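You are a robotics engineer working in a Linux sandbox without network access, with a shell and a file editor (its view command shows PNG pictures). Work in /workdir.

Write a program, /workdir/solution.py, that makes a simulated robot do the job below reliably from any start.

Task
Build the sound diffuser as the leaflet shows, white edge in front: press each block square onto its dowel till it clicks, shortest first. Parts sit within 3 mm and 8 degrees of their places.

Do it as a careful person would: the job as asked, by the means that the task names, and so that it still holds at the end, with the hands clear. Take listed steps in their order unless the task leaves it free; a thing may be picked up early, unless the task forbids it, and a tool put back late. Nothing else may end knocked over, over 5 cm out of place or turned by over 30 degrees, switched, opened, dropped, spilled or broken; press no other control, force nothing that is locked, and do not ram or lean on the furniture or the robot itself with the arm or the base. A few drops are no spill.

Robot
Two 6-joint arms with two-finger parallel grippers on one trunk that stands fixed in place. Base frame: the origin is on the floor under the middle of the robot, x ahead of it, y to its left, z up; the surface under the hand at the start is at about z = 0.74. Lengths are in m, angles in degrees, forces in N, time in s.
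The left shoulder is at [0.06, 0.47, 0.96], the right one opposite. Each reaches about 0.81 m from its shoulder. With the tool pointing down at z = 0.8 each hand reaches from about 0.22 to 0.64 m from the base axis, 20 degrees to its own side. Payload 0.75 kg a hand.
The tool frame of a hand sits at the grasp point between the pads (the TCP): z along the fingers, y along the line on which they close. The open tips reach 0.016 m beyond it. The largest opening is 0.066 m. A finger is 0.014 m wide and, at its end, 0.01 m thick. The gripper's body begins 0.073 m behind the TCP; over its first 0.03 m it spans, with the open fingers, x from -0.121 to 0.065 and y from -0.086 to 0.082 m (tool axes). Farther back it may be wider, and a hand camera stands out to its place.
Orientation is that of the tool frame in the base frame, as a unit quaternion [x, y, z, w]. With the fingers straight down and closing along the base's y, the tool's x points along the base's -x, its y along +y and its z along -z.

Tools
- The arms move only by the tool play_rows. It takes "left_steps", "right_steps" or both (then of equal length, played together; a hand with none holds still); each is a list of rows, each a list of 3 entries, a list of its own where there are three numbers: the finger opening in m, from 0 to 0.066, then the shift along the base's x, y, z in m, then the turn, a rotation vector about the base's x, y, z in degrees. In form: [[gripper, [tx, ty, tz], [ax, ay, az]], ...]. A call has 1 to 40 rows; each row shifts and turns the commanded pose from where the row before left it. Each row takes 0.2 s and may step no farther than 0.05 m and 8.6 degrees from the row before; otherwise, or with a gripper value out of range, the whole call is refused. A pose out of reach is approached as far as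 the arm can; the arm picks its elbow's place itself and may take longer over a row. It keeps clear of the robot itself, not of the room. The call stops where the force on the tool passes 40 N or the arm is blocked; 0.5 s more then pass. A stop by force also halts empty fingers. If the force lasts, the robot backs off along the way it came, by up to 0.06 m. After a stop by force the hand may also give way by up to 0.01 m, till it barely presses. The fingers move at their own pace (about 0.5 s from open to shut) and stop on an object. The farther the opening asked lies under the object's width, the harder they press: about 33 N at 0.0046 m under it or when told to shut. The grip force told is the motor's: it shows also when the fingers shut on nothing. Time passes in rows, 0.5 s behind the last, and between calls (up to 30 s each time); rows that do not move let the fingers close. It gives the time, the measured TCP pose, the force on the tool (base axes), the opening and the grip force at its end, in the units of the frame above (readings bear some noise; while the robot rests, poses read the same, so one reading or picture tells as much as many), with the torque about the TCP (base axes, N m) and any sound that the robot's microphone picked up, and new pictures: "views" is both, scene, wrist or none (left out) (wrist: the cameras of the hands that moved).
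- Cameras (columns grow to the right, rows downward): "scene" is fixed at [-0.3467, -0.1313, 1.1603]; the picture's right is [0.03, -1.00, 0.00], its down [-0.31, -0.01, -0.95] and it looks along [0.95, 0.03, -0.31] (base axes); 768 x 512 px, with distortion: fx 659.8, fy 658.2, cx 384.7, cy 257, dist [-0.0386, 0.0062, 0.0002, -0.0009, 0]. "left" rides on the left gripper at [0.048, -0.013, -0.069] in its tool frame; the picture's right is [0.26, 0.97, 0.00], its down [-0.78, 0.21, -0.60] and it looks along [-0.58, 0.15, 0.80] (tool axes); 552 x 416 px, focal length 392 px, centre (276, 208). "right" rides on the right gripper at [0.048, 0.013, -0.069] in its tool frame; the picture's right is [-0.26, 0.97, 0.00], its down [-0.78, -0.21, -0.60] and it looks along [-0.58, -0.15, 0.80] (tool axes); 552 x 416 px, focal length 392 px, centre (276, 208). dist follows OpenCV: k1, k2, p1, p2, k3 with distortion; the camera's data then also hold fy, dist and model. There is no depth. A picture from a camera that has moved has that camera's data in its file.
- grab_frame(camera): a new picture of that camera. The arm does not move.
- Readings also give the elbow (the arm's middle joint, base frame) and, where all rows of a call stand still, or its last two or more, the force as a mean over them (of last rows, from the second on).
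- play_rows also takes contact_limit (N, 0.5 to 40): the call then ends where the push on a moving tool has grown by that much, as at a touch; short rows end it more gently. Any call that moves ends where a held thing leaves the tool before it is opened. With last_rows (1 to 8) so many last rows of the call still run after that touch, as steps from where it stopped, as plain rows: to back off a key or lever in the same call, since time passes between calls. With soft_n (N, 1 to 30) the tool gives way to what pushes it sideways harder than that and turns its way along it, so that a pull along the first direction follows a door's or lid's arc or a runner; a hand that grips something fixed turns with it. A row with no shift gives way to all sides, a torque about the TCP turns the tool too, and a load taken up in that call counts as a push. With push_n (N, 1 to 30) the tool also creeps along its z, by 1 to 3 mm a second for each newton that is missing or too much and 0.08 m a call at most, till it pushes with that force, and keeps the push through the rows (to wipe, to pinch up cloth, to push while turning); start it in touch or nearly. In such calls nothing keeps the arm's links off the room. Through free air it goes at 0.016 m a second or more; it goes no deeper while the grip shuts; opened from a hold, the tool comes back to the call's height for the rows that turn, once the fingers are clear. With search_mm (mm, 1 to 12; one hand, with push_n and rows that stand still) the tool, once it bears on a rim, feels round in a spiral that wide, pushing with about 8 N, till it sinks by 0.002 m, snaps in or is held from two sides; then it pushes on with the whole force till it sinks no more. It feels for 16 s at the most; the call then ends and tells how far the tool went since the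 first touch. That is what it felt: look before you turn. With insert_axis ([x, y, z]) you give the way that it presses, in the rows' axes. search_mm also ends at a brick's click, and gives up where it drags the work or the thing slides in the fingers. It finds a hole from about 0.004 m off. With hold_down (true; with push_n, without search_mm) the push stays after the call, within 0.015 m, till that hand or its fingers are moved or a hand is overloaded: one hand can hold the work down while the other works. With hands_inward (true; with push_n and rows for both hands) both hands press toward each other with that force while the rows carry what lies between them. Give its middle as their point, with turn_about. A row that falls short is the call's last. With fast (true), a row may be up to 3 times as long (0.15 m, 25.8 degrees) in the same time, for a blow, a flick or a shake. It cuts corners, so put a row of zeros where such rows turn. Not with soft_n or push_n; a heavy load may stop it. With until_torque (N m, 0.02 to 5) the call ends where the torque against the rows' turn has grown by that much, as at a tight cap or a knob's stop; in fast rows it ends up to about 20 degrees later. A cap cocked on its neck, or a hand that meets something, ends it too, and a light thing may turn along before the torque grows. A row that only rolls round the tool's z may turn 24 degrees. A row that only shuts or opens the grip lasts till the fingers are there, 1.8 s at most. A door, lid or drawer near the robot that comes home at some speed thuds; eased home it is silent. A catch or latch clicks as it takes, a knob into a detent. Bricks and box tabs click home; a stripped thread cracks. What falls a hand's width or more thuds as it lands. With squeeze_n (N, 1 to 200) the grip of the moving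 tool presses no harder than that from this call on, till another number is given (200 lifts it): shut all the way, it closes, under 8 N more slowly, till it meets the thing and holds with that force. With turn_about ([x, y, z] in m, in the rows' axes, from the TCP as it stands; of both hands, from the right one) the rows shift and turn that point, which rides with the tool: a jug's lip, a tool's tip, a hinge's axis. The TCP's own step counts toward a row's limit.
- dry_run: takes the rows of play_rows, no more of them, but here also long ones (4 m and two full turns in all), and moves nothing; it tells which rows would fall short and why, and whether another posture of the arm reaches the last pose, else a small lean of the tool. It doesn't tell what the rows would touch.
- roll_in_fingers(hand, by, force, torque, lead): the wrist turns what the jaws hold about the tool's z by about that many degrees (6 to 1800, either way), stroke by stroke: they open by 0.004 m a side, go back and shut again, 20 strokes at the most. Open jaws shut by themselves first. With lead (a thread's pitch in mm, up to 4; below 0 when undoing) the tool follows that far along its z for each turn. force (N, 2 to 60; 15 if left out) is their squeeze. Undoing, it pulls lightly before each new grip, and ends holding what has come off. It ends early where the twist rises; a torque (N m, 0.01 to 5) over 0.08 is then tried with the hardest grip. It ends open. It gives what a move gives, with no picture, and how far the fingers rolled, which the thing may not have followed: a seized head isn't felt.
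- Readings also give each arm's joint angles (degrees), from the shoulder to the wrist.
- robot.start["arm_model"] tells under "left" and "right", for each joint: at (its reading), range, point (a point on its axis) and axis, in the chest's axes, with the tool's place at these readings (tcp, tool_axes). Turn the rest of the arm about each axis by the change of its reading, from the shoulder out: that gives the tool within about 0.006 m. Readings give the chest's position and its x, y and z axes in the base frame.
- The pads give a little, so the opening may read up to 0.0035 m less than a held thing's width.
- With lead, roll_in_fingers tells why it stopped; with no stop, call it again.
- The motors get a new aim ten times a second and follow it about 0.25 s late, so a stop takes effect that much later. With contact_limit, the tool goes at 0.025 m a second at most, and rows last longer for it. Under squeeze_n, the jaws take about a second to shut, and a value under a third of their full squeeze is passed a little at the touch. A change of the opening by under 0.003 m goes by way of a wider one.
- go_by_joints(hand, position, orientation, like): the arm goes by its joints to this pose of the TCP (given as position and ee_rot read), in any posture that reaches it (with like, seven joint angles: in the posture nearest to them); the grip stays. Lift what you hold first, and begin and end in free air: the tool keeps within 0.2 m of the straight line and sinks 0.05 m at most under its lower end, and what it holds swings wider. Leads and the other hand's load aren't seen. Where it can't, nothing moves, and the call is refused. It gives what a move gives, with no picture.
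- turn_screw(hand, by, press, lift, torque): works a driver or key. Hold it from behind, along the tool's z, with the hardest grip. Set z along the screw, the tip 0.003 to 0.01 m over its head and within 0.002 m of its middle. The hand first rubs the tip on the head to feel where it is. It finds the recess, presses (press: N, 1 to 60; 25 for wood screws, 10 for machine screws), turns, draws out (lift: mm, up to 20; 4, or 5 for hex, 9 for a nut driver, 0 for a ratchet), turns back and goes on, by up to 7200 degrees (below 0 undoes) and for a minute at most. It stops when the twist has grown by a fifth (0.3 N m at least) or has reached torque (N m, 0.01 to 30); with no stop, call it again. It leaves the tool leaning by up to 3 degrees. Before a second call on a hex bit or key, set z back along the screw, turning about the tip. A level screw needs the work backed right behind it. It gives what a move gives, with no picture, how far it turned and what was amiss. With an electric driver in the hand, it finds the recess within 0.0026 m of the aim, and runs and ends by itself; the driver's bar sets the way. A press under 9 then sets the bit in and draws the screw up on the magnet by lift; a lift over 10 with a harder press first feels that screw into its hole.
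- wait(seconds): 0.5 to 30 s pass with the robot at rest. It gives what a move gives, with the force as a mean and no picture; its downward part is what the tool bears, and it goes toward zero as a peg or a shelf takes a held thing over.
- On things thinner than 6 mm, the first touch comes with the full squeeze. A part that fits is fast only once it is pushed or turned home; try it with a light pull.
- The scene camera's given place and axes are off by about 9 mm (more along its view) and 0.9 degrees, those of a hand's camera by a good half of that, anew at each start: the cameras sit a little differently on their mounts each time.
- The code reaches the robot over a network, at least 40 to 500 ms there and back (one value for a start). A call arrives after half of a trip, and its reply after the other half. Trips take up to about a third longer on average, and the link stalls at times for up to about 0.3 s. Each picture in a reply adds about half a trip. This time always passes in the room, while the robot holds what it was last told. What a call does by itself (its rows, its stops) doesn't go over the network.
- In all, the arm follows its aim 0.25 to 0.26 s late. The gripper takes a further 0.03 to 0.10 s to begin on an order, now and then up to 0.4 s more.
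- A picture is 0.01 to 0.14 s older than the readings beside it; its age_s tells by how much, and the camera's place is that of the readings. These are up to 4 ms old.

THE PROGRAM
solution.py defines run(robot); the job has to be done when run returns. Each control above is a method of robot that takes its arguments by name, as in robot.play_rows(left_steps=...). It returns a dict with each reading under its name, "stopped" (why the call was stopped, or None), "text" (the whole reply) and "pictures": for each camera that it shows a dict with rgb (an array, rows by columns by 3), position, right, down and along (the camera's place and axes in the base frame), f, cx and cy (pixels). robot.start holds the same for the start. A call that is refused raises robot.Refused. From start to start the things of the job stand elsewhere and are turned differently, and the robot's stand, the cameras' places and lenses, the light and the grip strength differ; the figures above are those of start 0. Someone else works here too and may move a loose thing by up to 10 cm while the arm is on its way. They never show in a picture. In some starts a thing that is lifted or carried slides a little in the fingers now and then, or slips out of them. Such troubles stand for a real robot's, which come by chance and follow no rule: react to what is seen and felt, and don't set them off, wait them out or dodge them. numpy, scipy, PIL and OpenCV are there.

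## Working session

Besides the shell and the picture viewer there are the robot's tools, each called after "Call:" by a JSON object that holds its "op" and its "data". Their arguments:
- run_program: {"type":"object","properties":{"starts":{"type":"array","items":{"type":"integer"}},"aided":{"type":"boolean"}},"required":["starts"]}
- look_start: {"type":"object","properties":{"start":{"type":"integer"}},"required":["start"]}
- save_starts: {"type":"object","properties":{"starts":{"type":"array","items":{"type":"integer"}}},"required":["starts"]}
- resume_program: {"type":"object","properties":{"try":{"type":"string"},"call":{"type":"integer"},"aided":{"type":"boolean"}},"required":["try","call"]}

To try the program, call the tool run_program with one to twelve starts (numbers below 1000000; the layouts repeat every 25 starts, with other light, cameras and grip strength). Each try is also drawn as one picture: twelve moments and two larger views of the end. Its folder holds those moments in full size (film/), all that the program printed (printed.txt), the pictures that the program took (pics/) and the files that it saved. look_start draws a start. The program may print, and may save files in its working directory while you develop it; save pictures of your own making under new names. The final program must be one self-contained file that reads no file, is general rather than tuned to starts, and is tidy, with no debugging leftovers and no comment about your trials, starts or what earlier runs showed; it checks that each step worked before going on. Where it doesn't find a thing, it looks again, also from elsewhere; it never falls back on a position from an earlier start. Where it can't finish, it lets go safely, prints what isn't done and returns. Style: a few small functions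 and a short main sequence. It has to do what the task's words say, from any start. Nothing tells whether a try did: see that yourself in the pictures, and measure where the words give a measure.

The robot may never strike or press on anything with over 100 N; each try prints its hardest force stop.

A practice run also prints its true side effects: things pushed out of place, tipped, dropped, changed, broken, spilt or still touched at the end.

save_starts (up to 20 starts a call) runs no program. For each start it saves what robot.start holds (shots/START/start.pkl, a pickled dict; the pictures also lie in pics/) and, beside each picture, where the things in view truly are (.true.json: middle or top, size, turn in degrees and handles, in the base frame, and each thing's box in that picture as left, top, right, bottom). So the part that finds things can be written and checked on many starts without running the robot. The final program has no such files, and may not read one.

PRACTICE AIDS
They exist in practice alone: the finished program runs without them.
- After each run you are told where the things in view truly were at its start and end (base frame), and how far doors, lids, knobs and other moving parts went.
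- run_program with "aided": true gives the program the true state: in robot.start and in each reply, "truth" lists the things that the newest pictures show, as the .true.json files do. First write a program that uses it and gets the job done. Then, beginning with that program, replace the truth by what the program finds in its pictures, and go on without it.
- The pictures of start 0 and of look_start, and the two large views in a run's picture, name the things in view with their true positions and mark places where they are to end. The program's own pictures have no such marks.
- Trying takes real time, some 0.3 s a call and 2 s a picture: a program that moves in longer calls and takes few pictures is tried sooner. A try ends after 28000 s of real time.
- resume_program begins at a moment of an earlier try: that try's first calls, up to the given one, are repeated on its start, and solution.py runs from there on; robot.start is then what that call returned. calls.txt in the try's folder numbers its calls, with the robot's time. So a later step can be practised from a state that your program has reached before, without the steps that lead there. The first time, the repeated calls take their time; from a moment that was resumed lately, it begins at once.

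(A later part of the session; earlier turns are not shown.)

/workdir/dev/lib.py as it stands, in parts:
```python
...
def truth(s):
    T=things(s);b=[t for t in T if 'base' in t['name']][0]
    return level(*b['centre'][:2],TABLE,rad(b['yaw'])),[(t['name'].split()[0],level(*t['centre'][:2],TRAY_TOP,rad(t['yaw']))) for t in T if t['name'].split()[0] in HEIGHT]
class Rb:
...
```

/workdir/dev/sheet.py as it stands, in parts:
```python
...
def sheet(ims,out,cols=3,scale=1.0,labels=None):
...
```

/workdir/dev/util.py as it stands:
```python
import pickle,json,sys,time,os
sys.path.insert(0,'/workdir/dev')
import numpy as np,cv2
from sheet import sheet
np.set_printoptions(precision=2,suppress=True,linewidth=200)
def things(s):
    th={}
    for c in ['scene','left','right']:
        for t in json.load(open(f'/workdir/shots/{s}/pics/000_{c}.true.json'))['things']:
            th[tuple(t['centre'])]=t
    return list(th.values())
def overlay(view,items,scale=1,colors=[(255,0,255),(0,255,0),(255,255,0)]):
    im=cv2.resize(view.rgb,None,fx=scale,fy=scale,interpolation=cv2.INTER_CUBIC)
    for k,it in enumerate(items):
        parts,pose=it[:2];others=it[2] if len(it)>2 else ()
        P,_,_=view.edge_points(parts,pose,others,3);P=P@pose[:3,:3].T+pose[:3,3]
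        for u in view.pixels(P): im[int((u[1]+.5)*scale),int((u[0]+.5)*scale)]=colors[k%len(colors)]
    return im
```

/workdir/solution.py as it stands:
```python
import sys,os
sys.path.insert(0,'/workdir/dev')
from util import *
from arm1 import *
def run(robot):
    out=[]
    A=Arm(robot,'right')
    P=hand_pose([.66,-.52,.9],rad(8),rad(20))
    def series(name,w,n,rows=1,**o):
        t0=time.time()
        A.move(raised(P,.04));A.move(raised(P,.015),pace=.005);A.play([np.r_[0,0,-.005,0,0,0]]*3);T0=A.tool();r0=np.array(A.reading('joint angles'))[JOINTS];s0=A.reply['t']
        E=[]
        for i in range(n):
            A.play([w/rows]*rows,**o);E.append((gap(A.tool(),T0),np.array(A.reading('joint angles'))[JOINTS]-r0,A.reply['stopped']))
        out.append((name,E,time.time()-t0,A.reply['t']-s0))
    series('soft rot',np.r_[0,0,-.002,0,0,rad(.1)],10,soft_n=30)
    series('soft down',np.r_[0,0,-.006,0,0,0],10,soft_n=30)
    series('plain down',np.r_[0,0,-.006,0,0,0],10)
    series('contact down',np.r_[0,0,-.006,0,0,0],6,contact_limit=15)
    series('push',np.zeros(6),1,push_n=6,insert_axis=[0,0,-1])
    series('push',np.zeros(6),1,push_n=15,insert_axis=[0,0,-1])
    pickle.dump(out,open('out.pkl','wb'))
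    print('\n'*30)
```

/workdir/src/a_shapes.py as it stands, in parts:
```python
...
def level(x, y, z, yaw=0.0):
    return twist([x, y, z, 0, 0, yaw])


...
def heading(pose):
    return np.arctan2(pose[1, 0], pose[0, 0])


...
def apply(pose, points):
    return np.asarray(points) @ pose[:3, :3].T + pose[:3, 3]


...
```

```bash
cd /workdir && ls runs && cat dev/arm1.py && cat dev/sheet.py && cat dev/t_inv.py | head -70 && cat shots/0/pics/000_scene.true.json | head -c 2500
```

```text
003_start8
004_start10
005_start10
005_start13
005_start2
006_start3
006_start4
007_start10
008_start10
008_start3
009_start10
010_start10
011_start10
012_start10
013_start10
013_start11
from core1 import *
TABLE, TRAY = 0.74, 0.749
JOINTS = [0, 1, 3, 4, 5, 6]
PLAY = rad([0.18, 0.62, 0.42, 0.08, 0.12, 0.25])
ERROR_SPREAD = np.r_[rad([1, 0.8, 0.8, 2, 1.5, 2.5]), [0.001] * 3, [0.005] * 3]
OPEN = 0.066


def gap(goal, pose):
    """The shift and the turn, in base axes, that lead from a pose to a goal."""
    return np.r_[goal[:3, 3] - pose[:3, 3], Rotation.from_matrix(goal[:3, :3] @ pose[:3, :3].T).as_rotvec()]


def hand_pose(place, bearing, lean=0.0):
    """Fingers down, the camera looking along the bearing, the tips leant that way too."""
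    return frame(place, Rotation.from_euler("ZY", [bearing, np.pi - lean]).as_matrix())


def raised(pose, by):
    return level(0, 0, by) @ pose


class Arm:
    """One arm, moved and read in true poses: its joints' offsets and its camera's mount are measured."""

    def __init__(self, robot, side):
        self.robot, self.side, self.reply = robot, side, robot.start
        model, chest = robot.start["arm_model"][side], np.array(robot.start["chest position"])
        self.zero, self.points = rad(model["at"])[JOINTS], np.array(model["point"])[JOINTS] + chest
        self.axes = np.array(model["axis"])[JOINTS]
        self.axes /= norm(self.axes, axis=1)[:, None]
        self.home = frame(model["tcp"] + chest, Rotation.from_matrix(np.transpose(model["tool_axes"])).as_matrix())
        self.errors, self.slack, self.grip = np.zeros(12), np.zeros(6), OPEN
        self.angles = self.read_angles()
        picture = robot.start["pictures"][side]
        self.mount, _ = find_mount(picture, inv(self.tool()) @ View(picture).pose, self.opening())
        self.log = []

    def forward(self, angles):
        """The tool's pose at these joint angles, and its Jacobian."""
        pose, axes, points = np.eye(4), [], []
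        for turn, point, axis in zip(Rotation.from_rotvec(self.axes * (angles - self.zero)[:, None]).as_matrix(),
                                     self.points, self.axes):
            axes.append(pose[:3, :3] @ axis)
            points.append(apply(pose, point))
            pose = pose @ frame(point - turn @ point, turn)
        pose = pose @ self.home
        return pose, np.hstack([np.cross(axes, pose[:3, 3] - np.array(points)), axes]).T

    def inverse(self, goal, angles):
        for _ in range(40):
            pose, jacobian = self.forward(angles)
            step = np.linalg.solve(jacobian.T @ jacobian + 1e-5 * np.eye(6), jacobian.T @ gap(goal, pose))
            angles = angles + step / max(1, abs(step).max() / 0.3)
            if abs(step).max() < 1e-5:
                break
        return angles

    def read_angles(self):
        read = frame(self.reading("position"), Rotation.from_quat(self.reading("ee_rot")).as_matrix())
        return self.inverse(read, rad(self.reading("joint angles"))[JOINTS])

    def reading(self, name):
        return self.reply[f"{self.side}_{name}"]

    def opening(self):
        return self.reading("gripper_width")

    def tool(self, angles=None, errors=None):
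        angles, errors = self.angles if angles is None else angles, self.errors if errors is None else errors
        return self.forward(angles + errors[:6])[0] @ twist(errors[6:])

    def angles_for(self, goal, near):
        return self.inverse(goal @ inv(twist(self.errors[6:])), near + self.errors[:6]) - self.errors[:6]

    def play(self, steps, **options):
        rows = [[self.grip, list(step[:3]), list(np.degrees(step[3:]))] for step in steps]
        self.reply = self.robot.play_rows(**{f"{self.side}_steps": rows}, **options)
        self.angles = self.read_angles()
        self.log.append(dict(reply=self.reply, angles=self.angles, errors=self.errors, mount=self.mount, side=self.side))
        return self.reply

    def move(self, goal, pace=0.035, rest=1, **options):
        """A straight move. Each joint is first led across the play that its friction leaves."""
        start, end = self.angles, self.angles_for(goal, self.angles)
        way = gap(goal, self.tool())
        count = int(np.ceil(max(norm(way[:3]) / pace, norm(way[3:]) / rad(7), 1)))
        jacobians = [self.forward(angles)[1] for angles in (start, end)]
        lead = []
        slack = self.slack
        for jacobian in jacobians:
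            motion = np.linalg.solve(jacobian.T @ jacobian + 1e-5 * np.eye(6), jacobian.T @ way)
            slack = np.where(abs(motion) > rad(0.03), np.sign(motion) * PLAY, slack)
            lead.append(slack)
        aims = [self.forward(angles)[0] for angles in (start + self.slack, start + lead[0], end + lead[1])]
        steps = [gap(aims[1], aims[0])] + [gap(aims[2], aims[1]) / count] * count + [np.zeros(6)] * rest
        self.play(steps, **options)
        self.slack = np.clip(end + lead[1] - self.angles, -PLAY, PLAY)
        self.miss = gap(goal, self.tool())
        return self.reply

    def view(self):
        picture = (self.reply.get("pictures") or {}).get(self.side)
        if picture is None:
            self.play([np.zeros(6)], views="wrist")
            picture = self.reply["pictures"][self.side]
        view = View(picture, self.tool() @ self.mount)
        mask_fingers(view, self.tool(), self.opening())
        return view


def calibrate(arm, sightings, target):
    """Fits the arm's errors to sightings (joint angles, pose in the tool frame, information) of one level thing."""
    floor = np.diag(np.square([0.0005] * 3 + [0.003] * 3))
    weights = [np.linalg.cholesky(inv(inv(info + np.eye(6)) + floor)).T for _, _, info in sightings]
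    spread = np.r_[ERROR_SPREAD, 0.05, 0.05, 0.0005, 0.2]

    def misfit(x):
        back = inv(target @ level(*(x * spread)[12:]))
        return np.concatenate([x] + [weight @ untwist(back @ arm.tool(angles, (x * spread)[:12]) @ seen)
                                     for (angles, seen, _), weight in zip(sightings, weights)])

    x = least_squares(misfit, np.r_[arm.errors / ERROR_SPREAD, np.zeros(4)], loss="soft_l1", f_scale=2).x * spread
    arm.errors = x[:12]
    return target @ level(*x[12:])
import pickle,cv2,numpy as np,sys
def sheet(ims,out,cols=3,scale=1.0,labels=None):
    ims=[cv2.resize(i,None,fx=scale,fy=scale,interpolation=cv2.INTER_AREA if scale<1 else cv2.INTER_CUBIC).copy() for i in ims]
    h=max(i.shape[0] for i in ims);w=max(i.shape[1] for i in ims)
    rows=(len(ims)+cols-1)//cols
    S=np.zeros((rows*h,cols*w,3),np.uint8)
    for k,i in enumerate(ims):
        if labels: cv2.putText(i,str(labels[k]),(5,18),0,.6,(255,0,0),2)
        S[k//cols*h:k//cols*h+i.shape[0],k%cols*w:k%cols*w+i.shape[1]]=i
    cv2.imwrite(out,S[:,:,::-1],[cv2.IMWRITE_JPEG_QUALITY,90])
if __name__=='__main__':
    L=pickle.load(open(sys.argv[1]+'/log.pkl','rb'))
    cams=sys.argv[2].split(',');ims=[];lab=[]
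    lo,hi=(int(sys.argv[3]),int(sys.argv[4])) if len(sys.argv)>4 else (0,9999)
    for k,r in enumerate(L):
        for c in cams:
            if lo<=k<=hi and c in (r.get('pictures') or {}): ims.append(r['pictures'][c]['rgb']);lab.append(f'{k} {c}')
    sheet(ims,'/workdir/v/a.jpg',int(sys.argv[5]) if len(sys.argv)>5 else 3,float(sys.argv[6]) if len(sys.argv)>6 else 1,lab)
import sys;sys.path.insert(0,'dev')
from util import *
from arm1 import *
def sweep2(view,maps,points,directions,places,yaws,count):
    def score(part, turn):
        at, normals = view.across(part[:, None] + apply(turn, points), apply(turn, directions))
        bins = np.rint(np.arctan2(normals[..., 1], normals[..., 0]) * 8 / np.pi).astype(int) % 8
        u, v = (np.clip(at[..., i] + 0.5, 0, maps.shape[2 - i] - 1).astype(int) for i in (0, 1))
        return maps[bins, v, u].mean(1)
    chunks = np.array_split(places, len(places) * len(points) // 10000 + 1)
    scores = [np.concatenate([score(part, level(0, 0, 0, yaw)) for part in chunks]) for yaw in yaws]
    best, turns = np.max(scores, 0), np.argmax(scores, 0)
    found = []
    for _ in range(count):
        k = best.argmax()
        found.append((best[k],level(*places[k], yaws[turns[k]])))
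        best[norm(places - places[k], axis=1) < 0.015] = -100
    return found
def lid(h):
    P=np.array([(x,-SIDE/2,h) for x in(-.015,-.005,.005,.015)]);T=[level(0,0,0,k*np.pi/2) for k in range(4)]
    return np.vstack([apply(t,P) for t in T]),np.repeat([t[:3,0] for t in T],4,0)
def spot(view,near,reach):
    maps=edge_maps(view,3);cands=[]
    for k,h in HEIGHT.items():
        places=grid_around(np.r_[near[:2],TRAY-.002],reach,.004);places=places[view.shows(view.pixels(places+(0,0,h)))]
        if len(places): cands+=[(sc,k,p) for sc,p in sweep2(view,maps,*lid(h),places,rad(np.arange(0,90,9)),12)]
    cands.sort(key=lambda c:-c[0]);out=[]
    for sc,k,p in cands:
        if sc<25: break
        T,q,_=fit(view,[(BLOCK[k],np.eye(4))],p,[.004,.004,.002,.005,.005,.1],radii=(5,3,2,2))
        out.append((sc,k,T,q,len(view.edge_points([(BLOCK[k],np.eye(4))],T)[0])))
    return out
if __name__=='__main__':
  G=pickle.load(open('dev/group.pkl','rb'));R=[];miss=0;tot=0;t0=time.time()
  for s,side,pose,q,n,bl,B,raw,clear in G[:50]:
    if q<.7 or len(bl)<15: continue
    S=pickle.load(open(f'shots/{s}/start.pkl','rb'));v=View(S['pictures'][side],pose);v.clear=clear
    out=spot(v,np.mean([p[:3,3] for k,p in bl],0),.28);hit=set()
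    for sc,k,T,q,m in out:
        d=[norm(T[:2,3]-p[:2,3]) if k==k2 else 9 for k2,p in bl];ok=min(d)<.006
        if ok: hit.add(np.argmin(d))
        R.append((ok,sc,q,m,T[2,3]-TRAY,s,k))
    for i,(k,p) in enumerate(bl):
        if v.shows(v.pixels(apply(p,lid(HEIGHT[k])[0]))).all(): tot+=1;miss+=i not in hit
  print('missed',miss,'of',tot,'time',time.time()-t0,len(R))
  for ok in(1,0):
    A=np.array([r[1:5] for r in R if r[0]==ok],float);print(ok,len(A));print(np.percentile(A*[1,1,1,1000],[0,2,10,50,90,98,100],axis=0).T)
  print(sorted([(round(float(r[2]),2),round(r[1]),r[3],round(r[4]*1000),r[5],r[6]) for r in R if not r[0]])[-25:])
{"time_s": 0.0, "things": [{"name": "diffuser base", "centre": [0.588, -0.196, 0.761], "size": [0.18, 0.18, 0.042], "yaw": -36.0, "tilt": 0, "foot_top_z": [0.74, 0.782], "box": [361, 276, 516, 356]}, {"name": "low block", "centre": [0.346, 0.076, 0.774], "size": [0.038, 0.038, 0.05], "yaw": -47.0, "tilt": 0, "foot_top_z": [0.749, 0.799], "box": [196, 346, 242, 404]}, {"name": "short block", "centre": [0.296, 0.029, 0.761], "size": [0.038, 0.038, 0.025], "yaw": -47.0, "tilt": 0, "foot_top_z": [0.749, 0.774], "box": [227, 386, 274, 406]}, {"name": "tall block", "centre": [0.396, 0.124, 0.786], "size": [0.038, 0.038, 0.075], "yaw": -47.0, "tilt": 0, "foot_top_z": [0.749, 0.824], "box": [168, 311, 213, 383]}, {"name": "short block", "centre": [0.343, -0.021, 0.761], "size": [0.038, 0.038, 0.025], "yaw": -47.0, "tilt": 0, "foot_top_z": [0.749, 0.774], "box": [278, 367, 323, 407]}, {"name": "long block", "centre": [0.446, 0.171, 0.799], "size": [0.038, 0.038, 0.1], "yaw": -47.0, "tilt": 0, "foot_top_z": [0.749, 0.849], "box": [144, 279, 186, 363]}, {"name": "low block", "centre": [0.393, 0.026, 0.774], "size": [0.038, 0.038, 0.05], "yaw": -47.0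, "tilt": 0, "foot_top_z": [0.749, 0.799], "box": [246, 331, 290, 384]}, {"name": "long block", "centre": [0.494, 0.121, 0.799], "size": [0.038, 0.038, 0.1], "yaw": -47.0, "tilt": 0, "foot_top_z": [0.749, 0.849], "box": [192, 268, 232, 347]}, {"name": "short block", "centre": [0.39, -0.071, 0.761], "size": [0.038, 0.038, 0.025], "yaw": -47.0, "tilt": 0, "foot_top_z": [0.749, 0.774], "box": [324, 350, 367, 387]}, {"name": "tall block", "centre": [0.443, 0.073, 0.786], "size": [0.038, 0.038, 0.075], "yaw": -47.0, "tilt": 0, "foot_top_z": [0.749, 0.824], "box": [218, 298, 259, 364]}, {"name": "long block", "centre": [0.541, 0.07, 0.799], "size": [0.038, 0.038, 0.1], "yaw": -47.0, "tilt": 0, "foot_top_z": [0.749, 0.849], "box": [236, 258, 274, 332]}, {"name": "tall block", "centre": [0.491, 0.023, 0.786], "size": [0.038, 0.038, 0.075], "yaw": -47.0, "tilt": 0, "foot_top_z": [0.749, 0.824], "box": [263, 286, 302, 347]}, {"name": "tall block", "centre": [0.538, -0.027, 0.786], "size": [0.038, 0.038, 0.075], "yaw": -47.0, "tilt": 0, "foot_top_z": [0.749, 0.824], "box": [304, 274, 341, 331]}, {"name": "low block", "centre": [0.44, -0.024, 0.774], "size": [0.038, 0.038, 0.05], "yaw": -47.0, "tilt": 0, "foot_top_z": [0.749, 0.799], "box": [292, 316, 333, 367]}, {"name": "short block", "centre": [0.437, -0.122, 0.761], "size": [0.038
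```

View /workdir/start0/pics/000_scene.png

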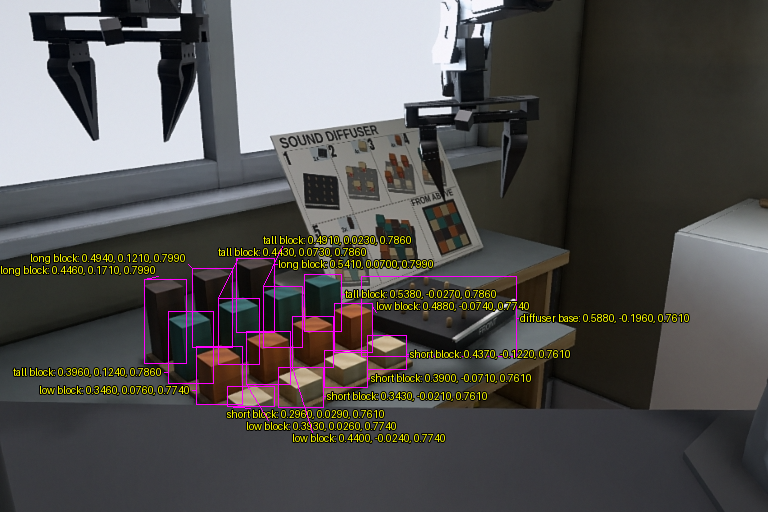

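View /workdir/start0/pics/000_right.png

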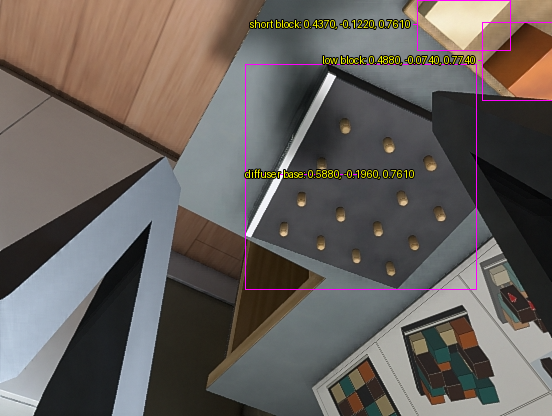

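View /workdir/start0/pics/000_left.png

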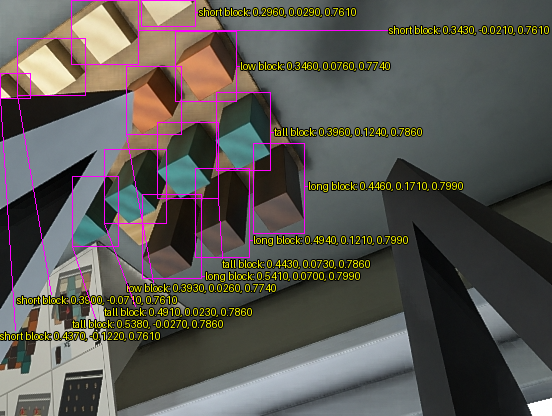

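```bash
cd /workdir && ls runs/*/ | head -80; for r in runs/00[89]* runs/01*; do echo $r $(ls $r/pics/*.png 2>/dev/null | wc -l); done; cat runs/009_start10/printed.txt | tail -30
```

```text
runs/003_start8/:
pics

runs/004_start10/:
calls.txt
film
film.png
log.pkl
pics
printed.txt
solution.py

runs/005_start10/:
calls.txt
film
film.png
log.pkl
pics
printed.txt
solution.py

runs/005_start13/:
calls.txt
film
film.png
log.pkl
pics
printed.txt
solution.py

runs/005_start2/:
calls.txt
film
film.png
log.pkl
pics
printed.txt
solution.py

runs/006_start3/:
calls.txt
film
film.png
log.pkl
pics
printed.txt
solution.py

runs/006_start4/:
calls.txt
film
film.png
log.pkl
pics
printed.txt
solution.py

runs/007_start10/:
calls.txt
film
film.png
log.pkl
o001_blk.jpg
o002_held.jpg
o003_base.jpg
o004_base.jpg
o005_after.jpg
o006_blk.jpg
o007_held.jpg
o008_base.jpg
o009_base.jpg
o010_after.jpg
o011_blk.jpg
o012_held.jpg
o013_base.jpg
o014_base.jpg
o015_after.jpg
pics
printed.txt
solution.py
runs/008_start10 3
runs/008_start3 3
runs/009_start10 3
runs/010_start10 3
runs/011_start10 3
runs/012_start10 3
runs/013_start10 3
runs/013_start11 3
s 121.0 [0.4948, -0.2526, 0.8023] [-0.315, 0.949, 0.012, 0.012] [1.1, 0.9, 2.4] None None [([0.561, -0.229, 0.761], -49.0, 0), ([0.496, -0.251, 0.797], -49.0, 1), ([0.62, -0.205, 0.782], -48.0, 0)]
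0 122.2 [0.4948, -0.2529, 0.7996] [-0.315, 0.949, 0.013, 0.011] [-3.1, -0.3, 4.7] None None [([0.561, -0.229, 0.761], -49.0, 0), ([0.496, -0.251, 0.794], -49.0, 1), ([0.62, -0.205, 0.782], -48.0, 0)]
1 123.3 [0.4951, -0.2528, 0.7995] [-0.316, 0.949, 0.013, 0.011] [-4.1, -0.9, 8.1] None None [([0.561, -0.229, 0.761], -49.0, 0), ([0.496, -0.251, 0.794], -48.0, 1), ([0.62, -0.205, 0.782], -48.0, 0)]
2 124.4 [0.4962, -0.2523, 0.7995] [-0.315, 0.949, 0.013, 0.014] [-4.5, -2.1, 11.0] None None [([0.561, -0.229, 0.761], -49.0, 0), ([0.497, -0.25, 0.794], -49.0, 1), ([0.62, -0.205, 0.782], -48.0, 0)]
3 125.5 [0.4967, -0.2519, 0.7992] [-0.315, 0.949, 0.014, 0.017] [-4.9, -1.3, 15.6] None None [([0.561, -0.229, 0.761], -49.0, 0), ([0.498, -0.25, 0.794], -49.0, 2), ([0.62, -0.205, 0.782], -48.0, 0)]
4 126.6 [0.4977, -0.2516, 0.7993] [-0.315, 0.949, 0.014, 0.019] [-5.0, -3.1, 18.9] None None [([0.561, -0.229, 0.761], -49.0, 0), ([0.499, -0.25, 0.794], -49.0, 2), ([0.62, -0.205, 0.782], -48.0, 0)]
5 127.7 [0.4985, -0.2513, 0.7991] [-0.315, 0.949, 0.014, 0.021] [-8.5, -3.1, 21.0] None None [([0.561, -0.229, 0.761], -49.0, 0), ([0.5, -0.249, 0.794], -49.0, 2), ([0.62, -0.205, 0.782], -48.0, 0)]
6 128.8 [0.4996, -0.2509, 0.799] [-0.314, 0.949, 0.014, 0.023] [-8.9, -4.3, 23.7] None None [([0.561, -0.229, 0.761], -49.0, 0), ([0.5, -0.249, 0.794], -49.0, 3), ([0.62, -0.205, 0.782], -48.0, 0)]
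7 129.9 [0.5001, -0.2506, 0.7988] [-0.314, 0.949, 0.015, 0.025] [-10.9, -4.2, 26.4] None None [([0.561, -0.229, 0.761], -49.0, 0), ([0.501, -0.249, 0.794], -49.0, 2), ([0.62, -0.205, 0.782], -48.0, 0)]
8 131.0 [0.5023, -0.2492, 0.7977] [-0.314, 0.949, 0.015, 0.027] [-10.5, -4.2, 26.7] None None [([0.561, -0.229, 0.761], -49.0, 0), ([0.502, -0.248, 0.794], -50.0, 2), ([0.62, -0.205, 0.782], -48.0, 0)]
9 132.1 [0.5031, -0.2486, 0.7971] [-0.313, 0.949, 0.016, 0.03] [-8.7, -3.2, 27.3] None None [([0.561, -0.229, 0.761], -49.0, 0), ([0.503, -0.247, 0.794], -50.0, 4), ([0.62, -0.205, 0.782], -48.0, 0)]
10 133.2 [0.504, -0.2483, 0.7968] [-0.313, 0.949, 0.016, 0.033] [-7.6, -3.2, 29.0] None None [([0.561, -0.229, 0.761], -49.0, 0), ([0.504, -0.247, 0.794], -50.0, 4), ([0.62, -0.205, 0.782], -48.0, 0)]
11 134.3 [0.5052, -0.2476, 0.7966] [-0.313, 0.949, 0.018, 0.036] [-10.4, -3.4, 31.5] None None [([0.561, -0.229, 0.761], -49.0, 0), ([0.505, -0.246, 0.794], -50.0, 4), ([0.62, -0.205, 0.782], -48.0, 0)]
12 135.4 [0.508, -0.2455, 0.7932] [-0.313, 0.949, 0.019, 0.044] [-6.2, -1.1, 27.8] None None [([0.561, -0.229, 0.761], -49.0, 0), ([0.507, -0.245, 0.793], -50.0, 11), ([0.62, -0.205, 0.782], -48.0, 0)]
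13 136.4 [0.5102, -0.2442, 0.7908] [-0.313, 0.948, 0.019, 0.049] [-3.4, -0.2, 27.2] None None [([0.561, -0.229, 0.761], -49.0, 0), ([0.509, -0.244, 0.792], -50.0, 17), ([0.62, -0.205, 0.782], -48.0, 0)]
```

```bash
cd /workdir && python - <<'E'
import sys;sys.path.insert(0,'dev')
from sheet import *
ims=[cv2.imread(f'runs/007_start10/{n}.jpg')[:,:,::-1] for n in ['o001_blk','o002_held','o003_base','o007_held','o008_base','o010_after']]
sheet(ims,'v/a.jpg',3,552/ims[0].shape[1])
E
cat runs/012_start10/solution.py | tail -50; cat runs/012_start10/printed.txt | cut -c1-260 | tail -22
```

```text
import sys,os
sys.path.insert(0,'/workdir/dev')
from util import *
from arm1 import *
PL=rad([.22,.8,.36,.03,.03,.1])
def run(robot):
    out=[]
    A=Arm(robot,'right');A.s=np.zeros(6)
    def move(goal,pace=.035,rest=0):
        q0,q1=A.angles,A.angles_for(goal,A.angles);way=gap(goal,A.tool())
        n=int(np.ceil(max(norm(way[:3])/pace,norm(way[3:])/rad(7),1)))
        S=[A.s]
        for q in(q0,q1):
            m=np.linalg.solve(A.forward(q)[1],way);S.append(np.where(abs(m)>rad(.08),np.sign(m),S[-1]))
        aims=[A.forward(q+s*PL)[0] for q,s in zip((q0,q0,q1),S)]
        A.play(([gap(aims[1],aims[0])] if (S[0]!=S[1]).any() else [])+[gap(aims[2],aims[1])/n]*n+[np.zeros(6)]*rest);A.s=S[2]
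    def err(goal):
        bot=goal[:3,3]+[0,0,-.06];return bot-apply(A.tool()@inv(goal),bot)
    for az,r,ln,hd,z in[(-5,.66,27,10,.87),(-8,.58,10,-10,.9),(0,.62,18,20,.86),(-10,.69,38,0,.88),(-5,.5,0,5,.9)]:
      for step,gain,pace in((.006,.35,.006),(.006,.7,.006),(.006,.5,.002),(.003,.5,.003),(.012,.5,.006)):
        P=hand_pose([.06+r*np.cos(rad(az)),-.47+r*np.sin(rad(az)),z],rad(az+hd),rad(ln))
        move(level(-.05,.04,.03)@P);move(raised(P,.02));move(raised(P,.008),.006)
        E=[err(P)]
        for k in range(9 if step<.01 else 6):
            T=A.tool();w=gap(P,T)*gain;w[2]=-step
            move(frame(T[:3,3]+w[:3],Rotation.from_rotvec(w[3:]).as_matrix()@T[:3,:3]),pace*1.2);E.append(err(P))
        out.append((ln,step,gain,pace,np.array(E)))
    pickle.dump(out,open('out.pkl','wb'))
    print('\n'*30)
```

View /workdir/v/a.jpg

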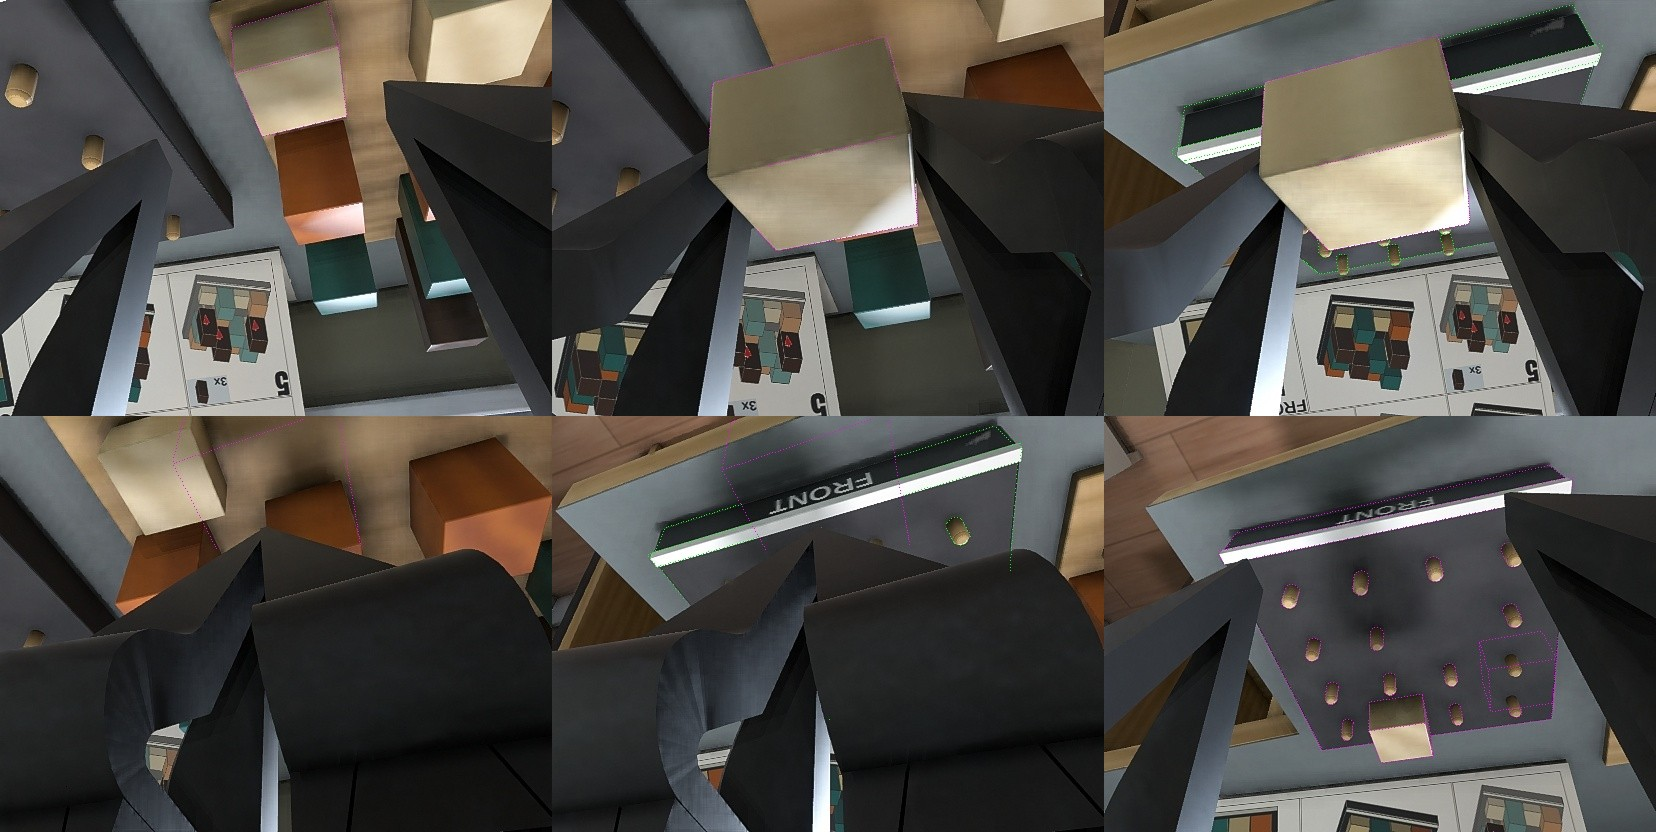

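```bash
cd /workdir && python - <<'E'
import sys;sys.path.insert(0,'dev')
from lib import *
ims=[Rb(s).start['pictures']['scene']['rgb'] for s in (1,2,3,5)]
sheet(ims,'v/a.jpg',2,1)
E
```

```text
(no output)
```

View /workdir/v/a.jpg

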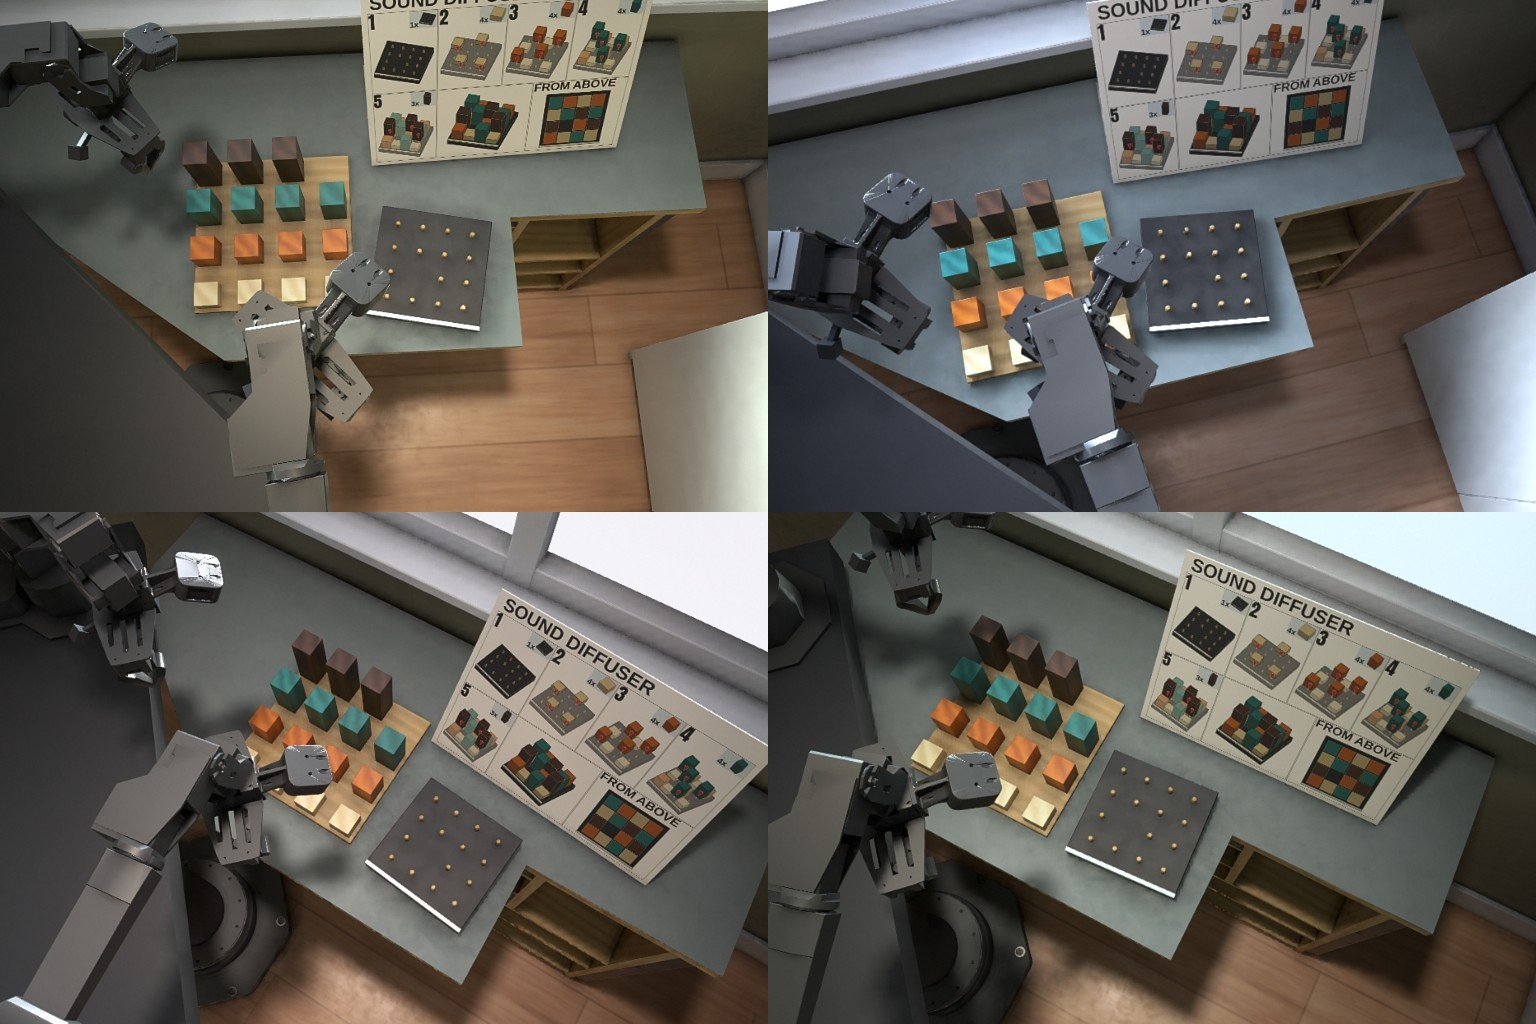

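```bash
cd /workdir && python - <<'E'
import sys;sys.path.insert(0,'dev')
from lib import *
p=Rb(5).start['pictures']['scene'];print({k:v for k,v in p.items() if k!='rgb'})
def ray(u,v):
    K=np.array([[p['f'],0,p['cx']],[0,p.get('fy',p['f']),p['cy']],[0,0,1]]);x,y=cv2.undistortPoints(np.array([[[u,v]]],float),K,np.array(p['dist']))[0,0]
    return x*np.array(p['right'])+y*np.array(p['down'])+np.array(p['along'])
o=np.array(p['position']);hit=lambda r,z:o+r*(z-o[2])/r[2]
a,b=hit(ray(373,205),.74),hit(ray(608,313),.74);e=(b-a)/norm(b-a)
B,bl=truth(5);np.set_printoptions(precision=3)
print('foot',apply(inv(B),a),apply(inv(B),b),norm(b-a))
for f,r in((a,ray(419,37)),(b,ray(712,158))):
    t=o+r*((f-o)@e)/(r@e);d=t-f;print(apply(inv(B),t),norm(d),np.degrees(np.arcsin(d[2]/norm(d))))
for s in range(25):
    B,bl=truth(s);c=np.mean([p[:3,3] for k,p in bl if k in('low','tall')],0);T=level(*c,np.median([heading(p) for k,p in bl]))
    print(s,len(bl),B[:2,3],round(np.degrees(heading(B))),'rel',(inv(T)@B)[:2,3],round(np.degrees(heading(inv(T)@B))),'dist %.3f az %.0f'%(norm(B[:2,3]-[.06,-.47]),np.degrees(np.arctan2(B[1,3]+.47,B[0,3]-.06))))
E
```

```text
{'position': array([ 0.48, -0.28,  1.74]), 'right': array([ 0.95, -0.3 ,  0.  ]), 'down': array([-0.28, -0.9 , -0.33]), 'along': array([ 0.1 ,  0.31, -0.94]), 'f': 659.8, 'cx': 384.7, 'cy': 257.0, 'fy': 658.2, 'dist': array([-0.04,  0.01,  0.  , -0.  ,  0.  ]), 'model': 'radial', 'age_s': 0.027}
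foot [-0.071  0.155  0.   ] [0.34  0.135 0.   ] 0.4121424011868708
[-0.064  0.301  0.263] 0.30113282375114814 60.8614689471118
[0.348 0.291 0.251] 0.296087861075744 58.015295205030746
0 15 [ 0.588 -0.196] -36 rel [ 0.261 -0.044] 11 dist 0.595 az 27
1 15 [ 0.554 -0.143] -57 rel [ 0.252 -0.076] -12 dist 0.592 az 34
2 15 [ 0.573 -0.13 ] -53 rel [ 0.253 -0.042] -8 dist 0.615 az 34
3 15 [ 0.588 -0.136] -51 rel [ 0.266 -0.062] -5 dist 0.625 az 32
4 15 [ 0.6   -0.128] -46 rel [ 0.265 -0.031] -1 dist 0.639 az 32
5 15 [ 0.549 -0.02 ] -41 rel [ 0.252 -0.041] 4 dist 0.665 az 43
6 15 [ 0.611 -0.168] -34 rel [0.256 0.   ] 13 dist 0.628 az 29
7 14 [ 0.554 -0.149] -49 rel [ 0.247 -0.079] -4 dist 0.589 az 33
8 15 [ 0.634 -0.081] -33 rel [ 0.257 -0.035] 11 dist 0.693 az 34
9 15 [ 0.591 -0.201] -44 rel [ 0.26  -0.039] 1 dist 0.595 az 27
10 15 [ 0.555 -0.228] -47 rel [ 0.254 -0.084] -2 dist 0.551 az 26
11 15 [ 0.602 -0.192] -48 rel [ 0.261 -0.025] -3 dist 0.609 az 27
12 15 [ 0.546 -0.076] -48 rel [ 0.24  -0.083] -3 dist 0.626 az 39
13 15 [ 0.573 -0.083] -51 rel [ 0.264 -0.069] -6 dist 0.643 az 37
14 15 [ 0.54  -0.032] -35 rel [ 0.254 -0.056] 10 dist 0.650 az 42
15 15 [ 0.577 -0.135] -50 rel [ 0.253 -0.053] -5 dist 0.616 az 33
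16 15 [ 0.599 -0.045] -34 rel [ 0.262 -0.029] 13 dist 0.686 az 38
17 15 [ 0.622 -0.188] -56 rel [ 0.273 -0.008] -11 dist 0.629 az 27
18 15 [ 0.577 -0.22 ] -41 rel [ 0.264 -0.063] 4 dist 0.574 az 26
19 15 [ 0.589 -0.196] -48 rel [ 0.255 -0.037] -3 dist 0.596 az 27
20 15 [ 0.576 -0.231] -40 rel [ 0.277 -0.078] 6 dist 0.569 az 25
21 15 [ 0.593 -0.046] -50 rel [ 0.252 -0.078] -5 dist 0.681 az 39
22 15 [ 0.592 -0.133] -49 rel [ 0.263 -0.111] -6 dist 0.630 az 32
23 15 [ 0.6   -0.058] -54 rel [ 0.272 -0.026] -9 dist 0.679 az 37
24 14 [ 0.568 -0.082] -39 rel [ 0.26  -0.071] 6 dist 0.639 az 37
```

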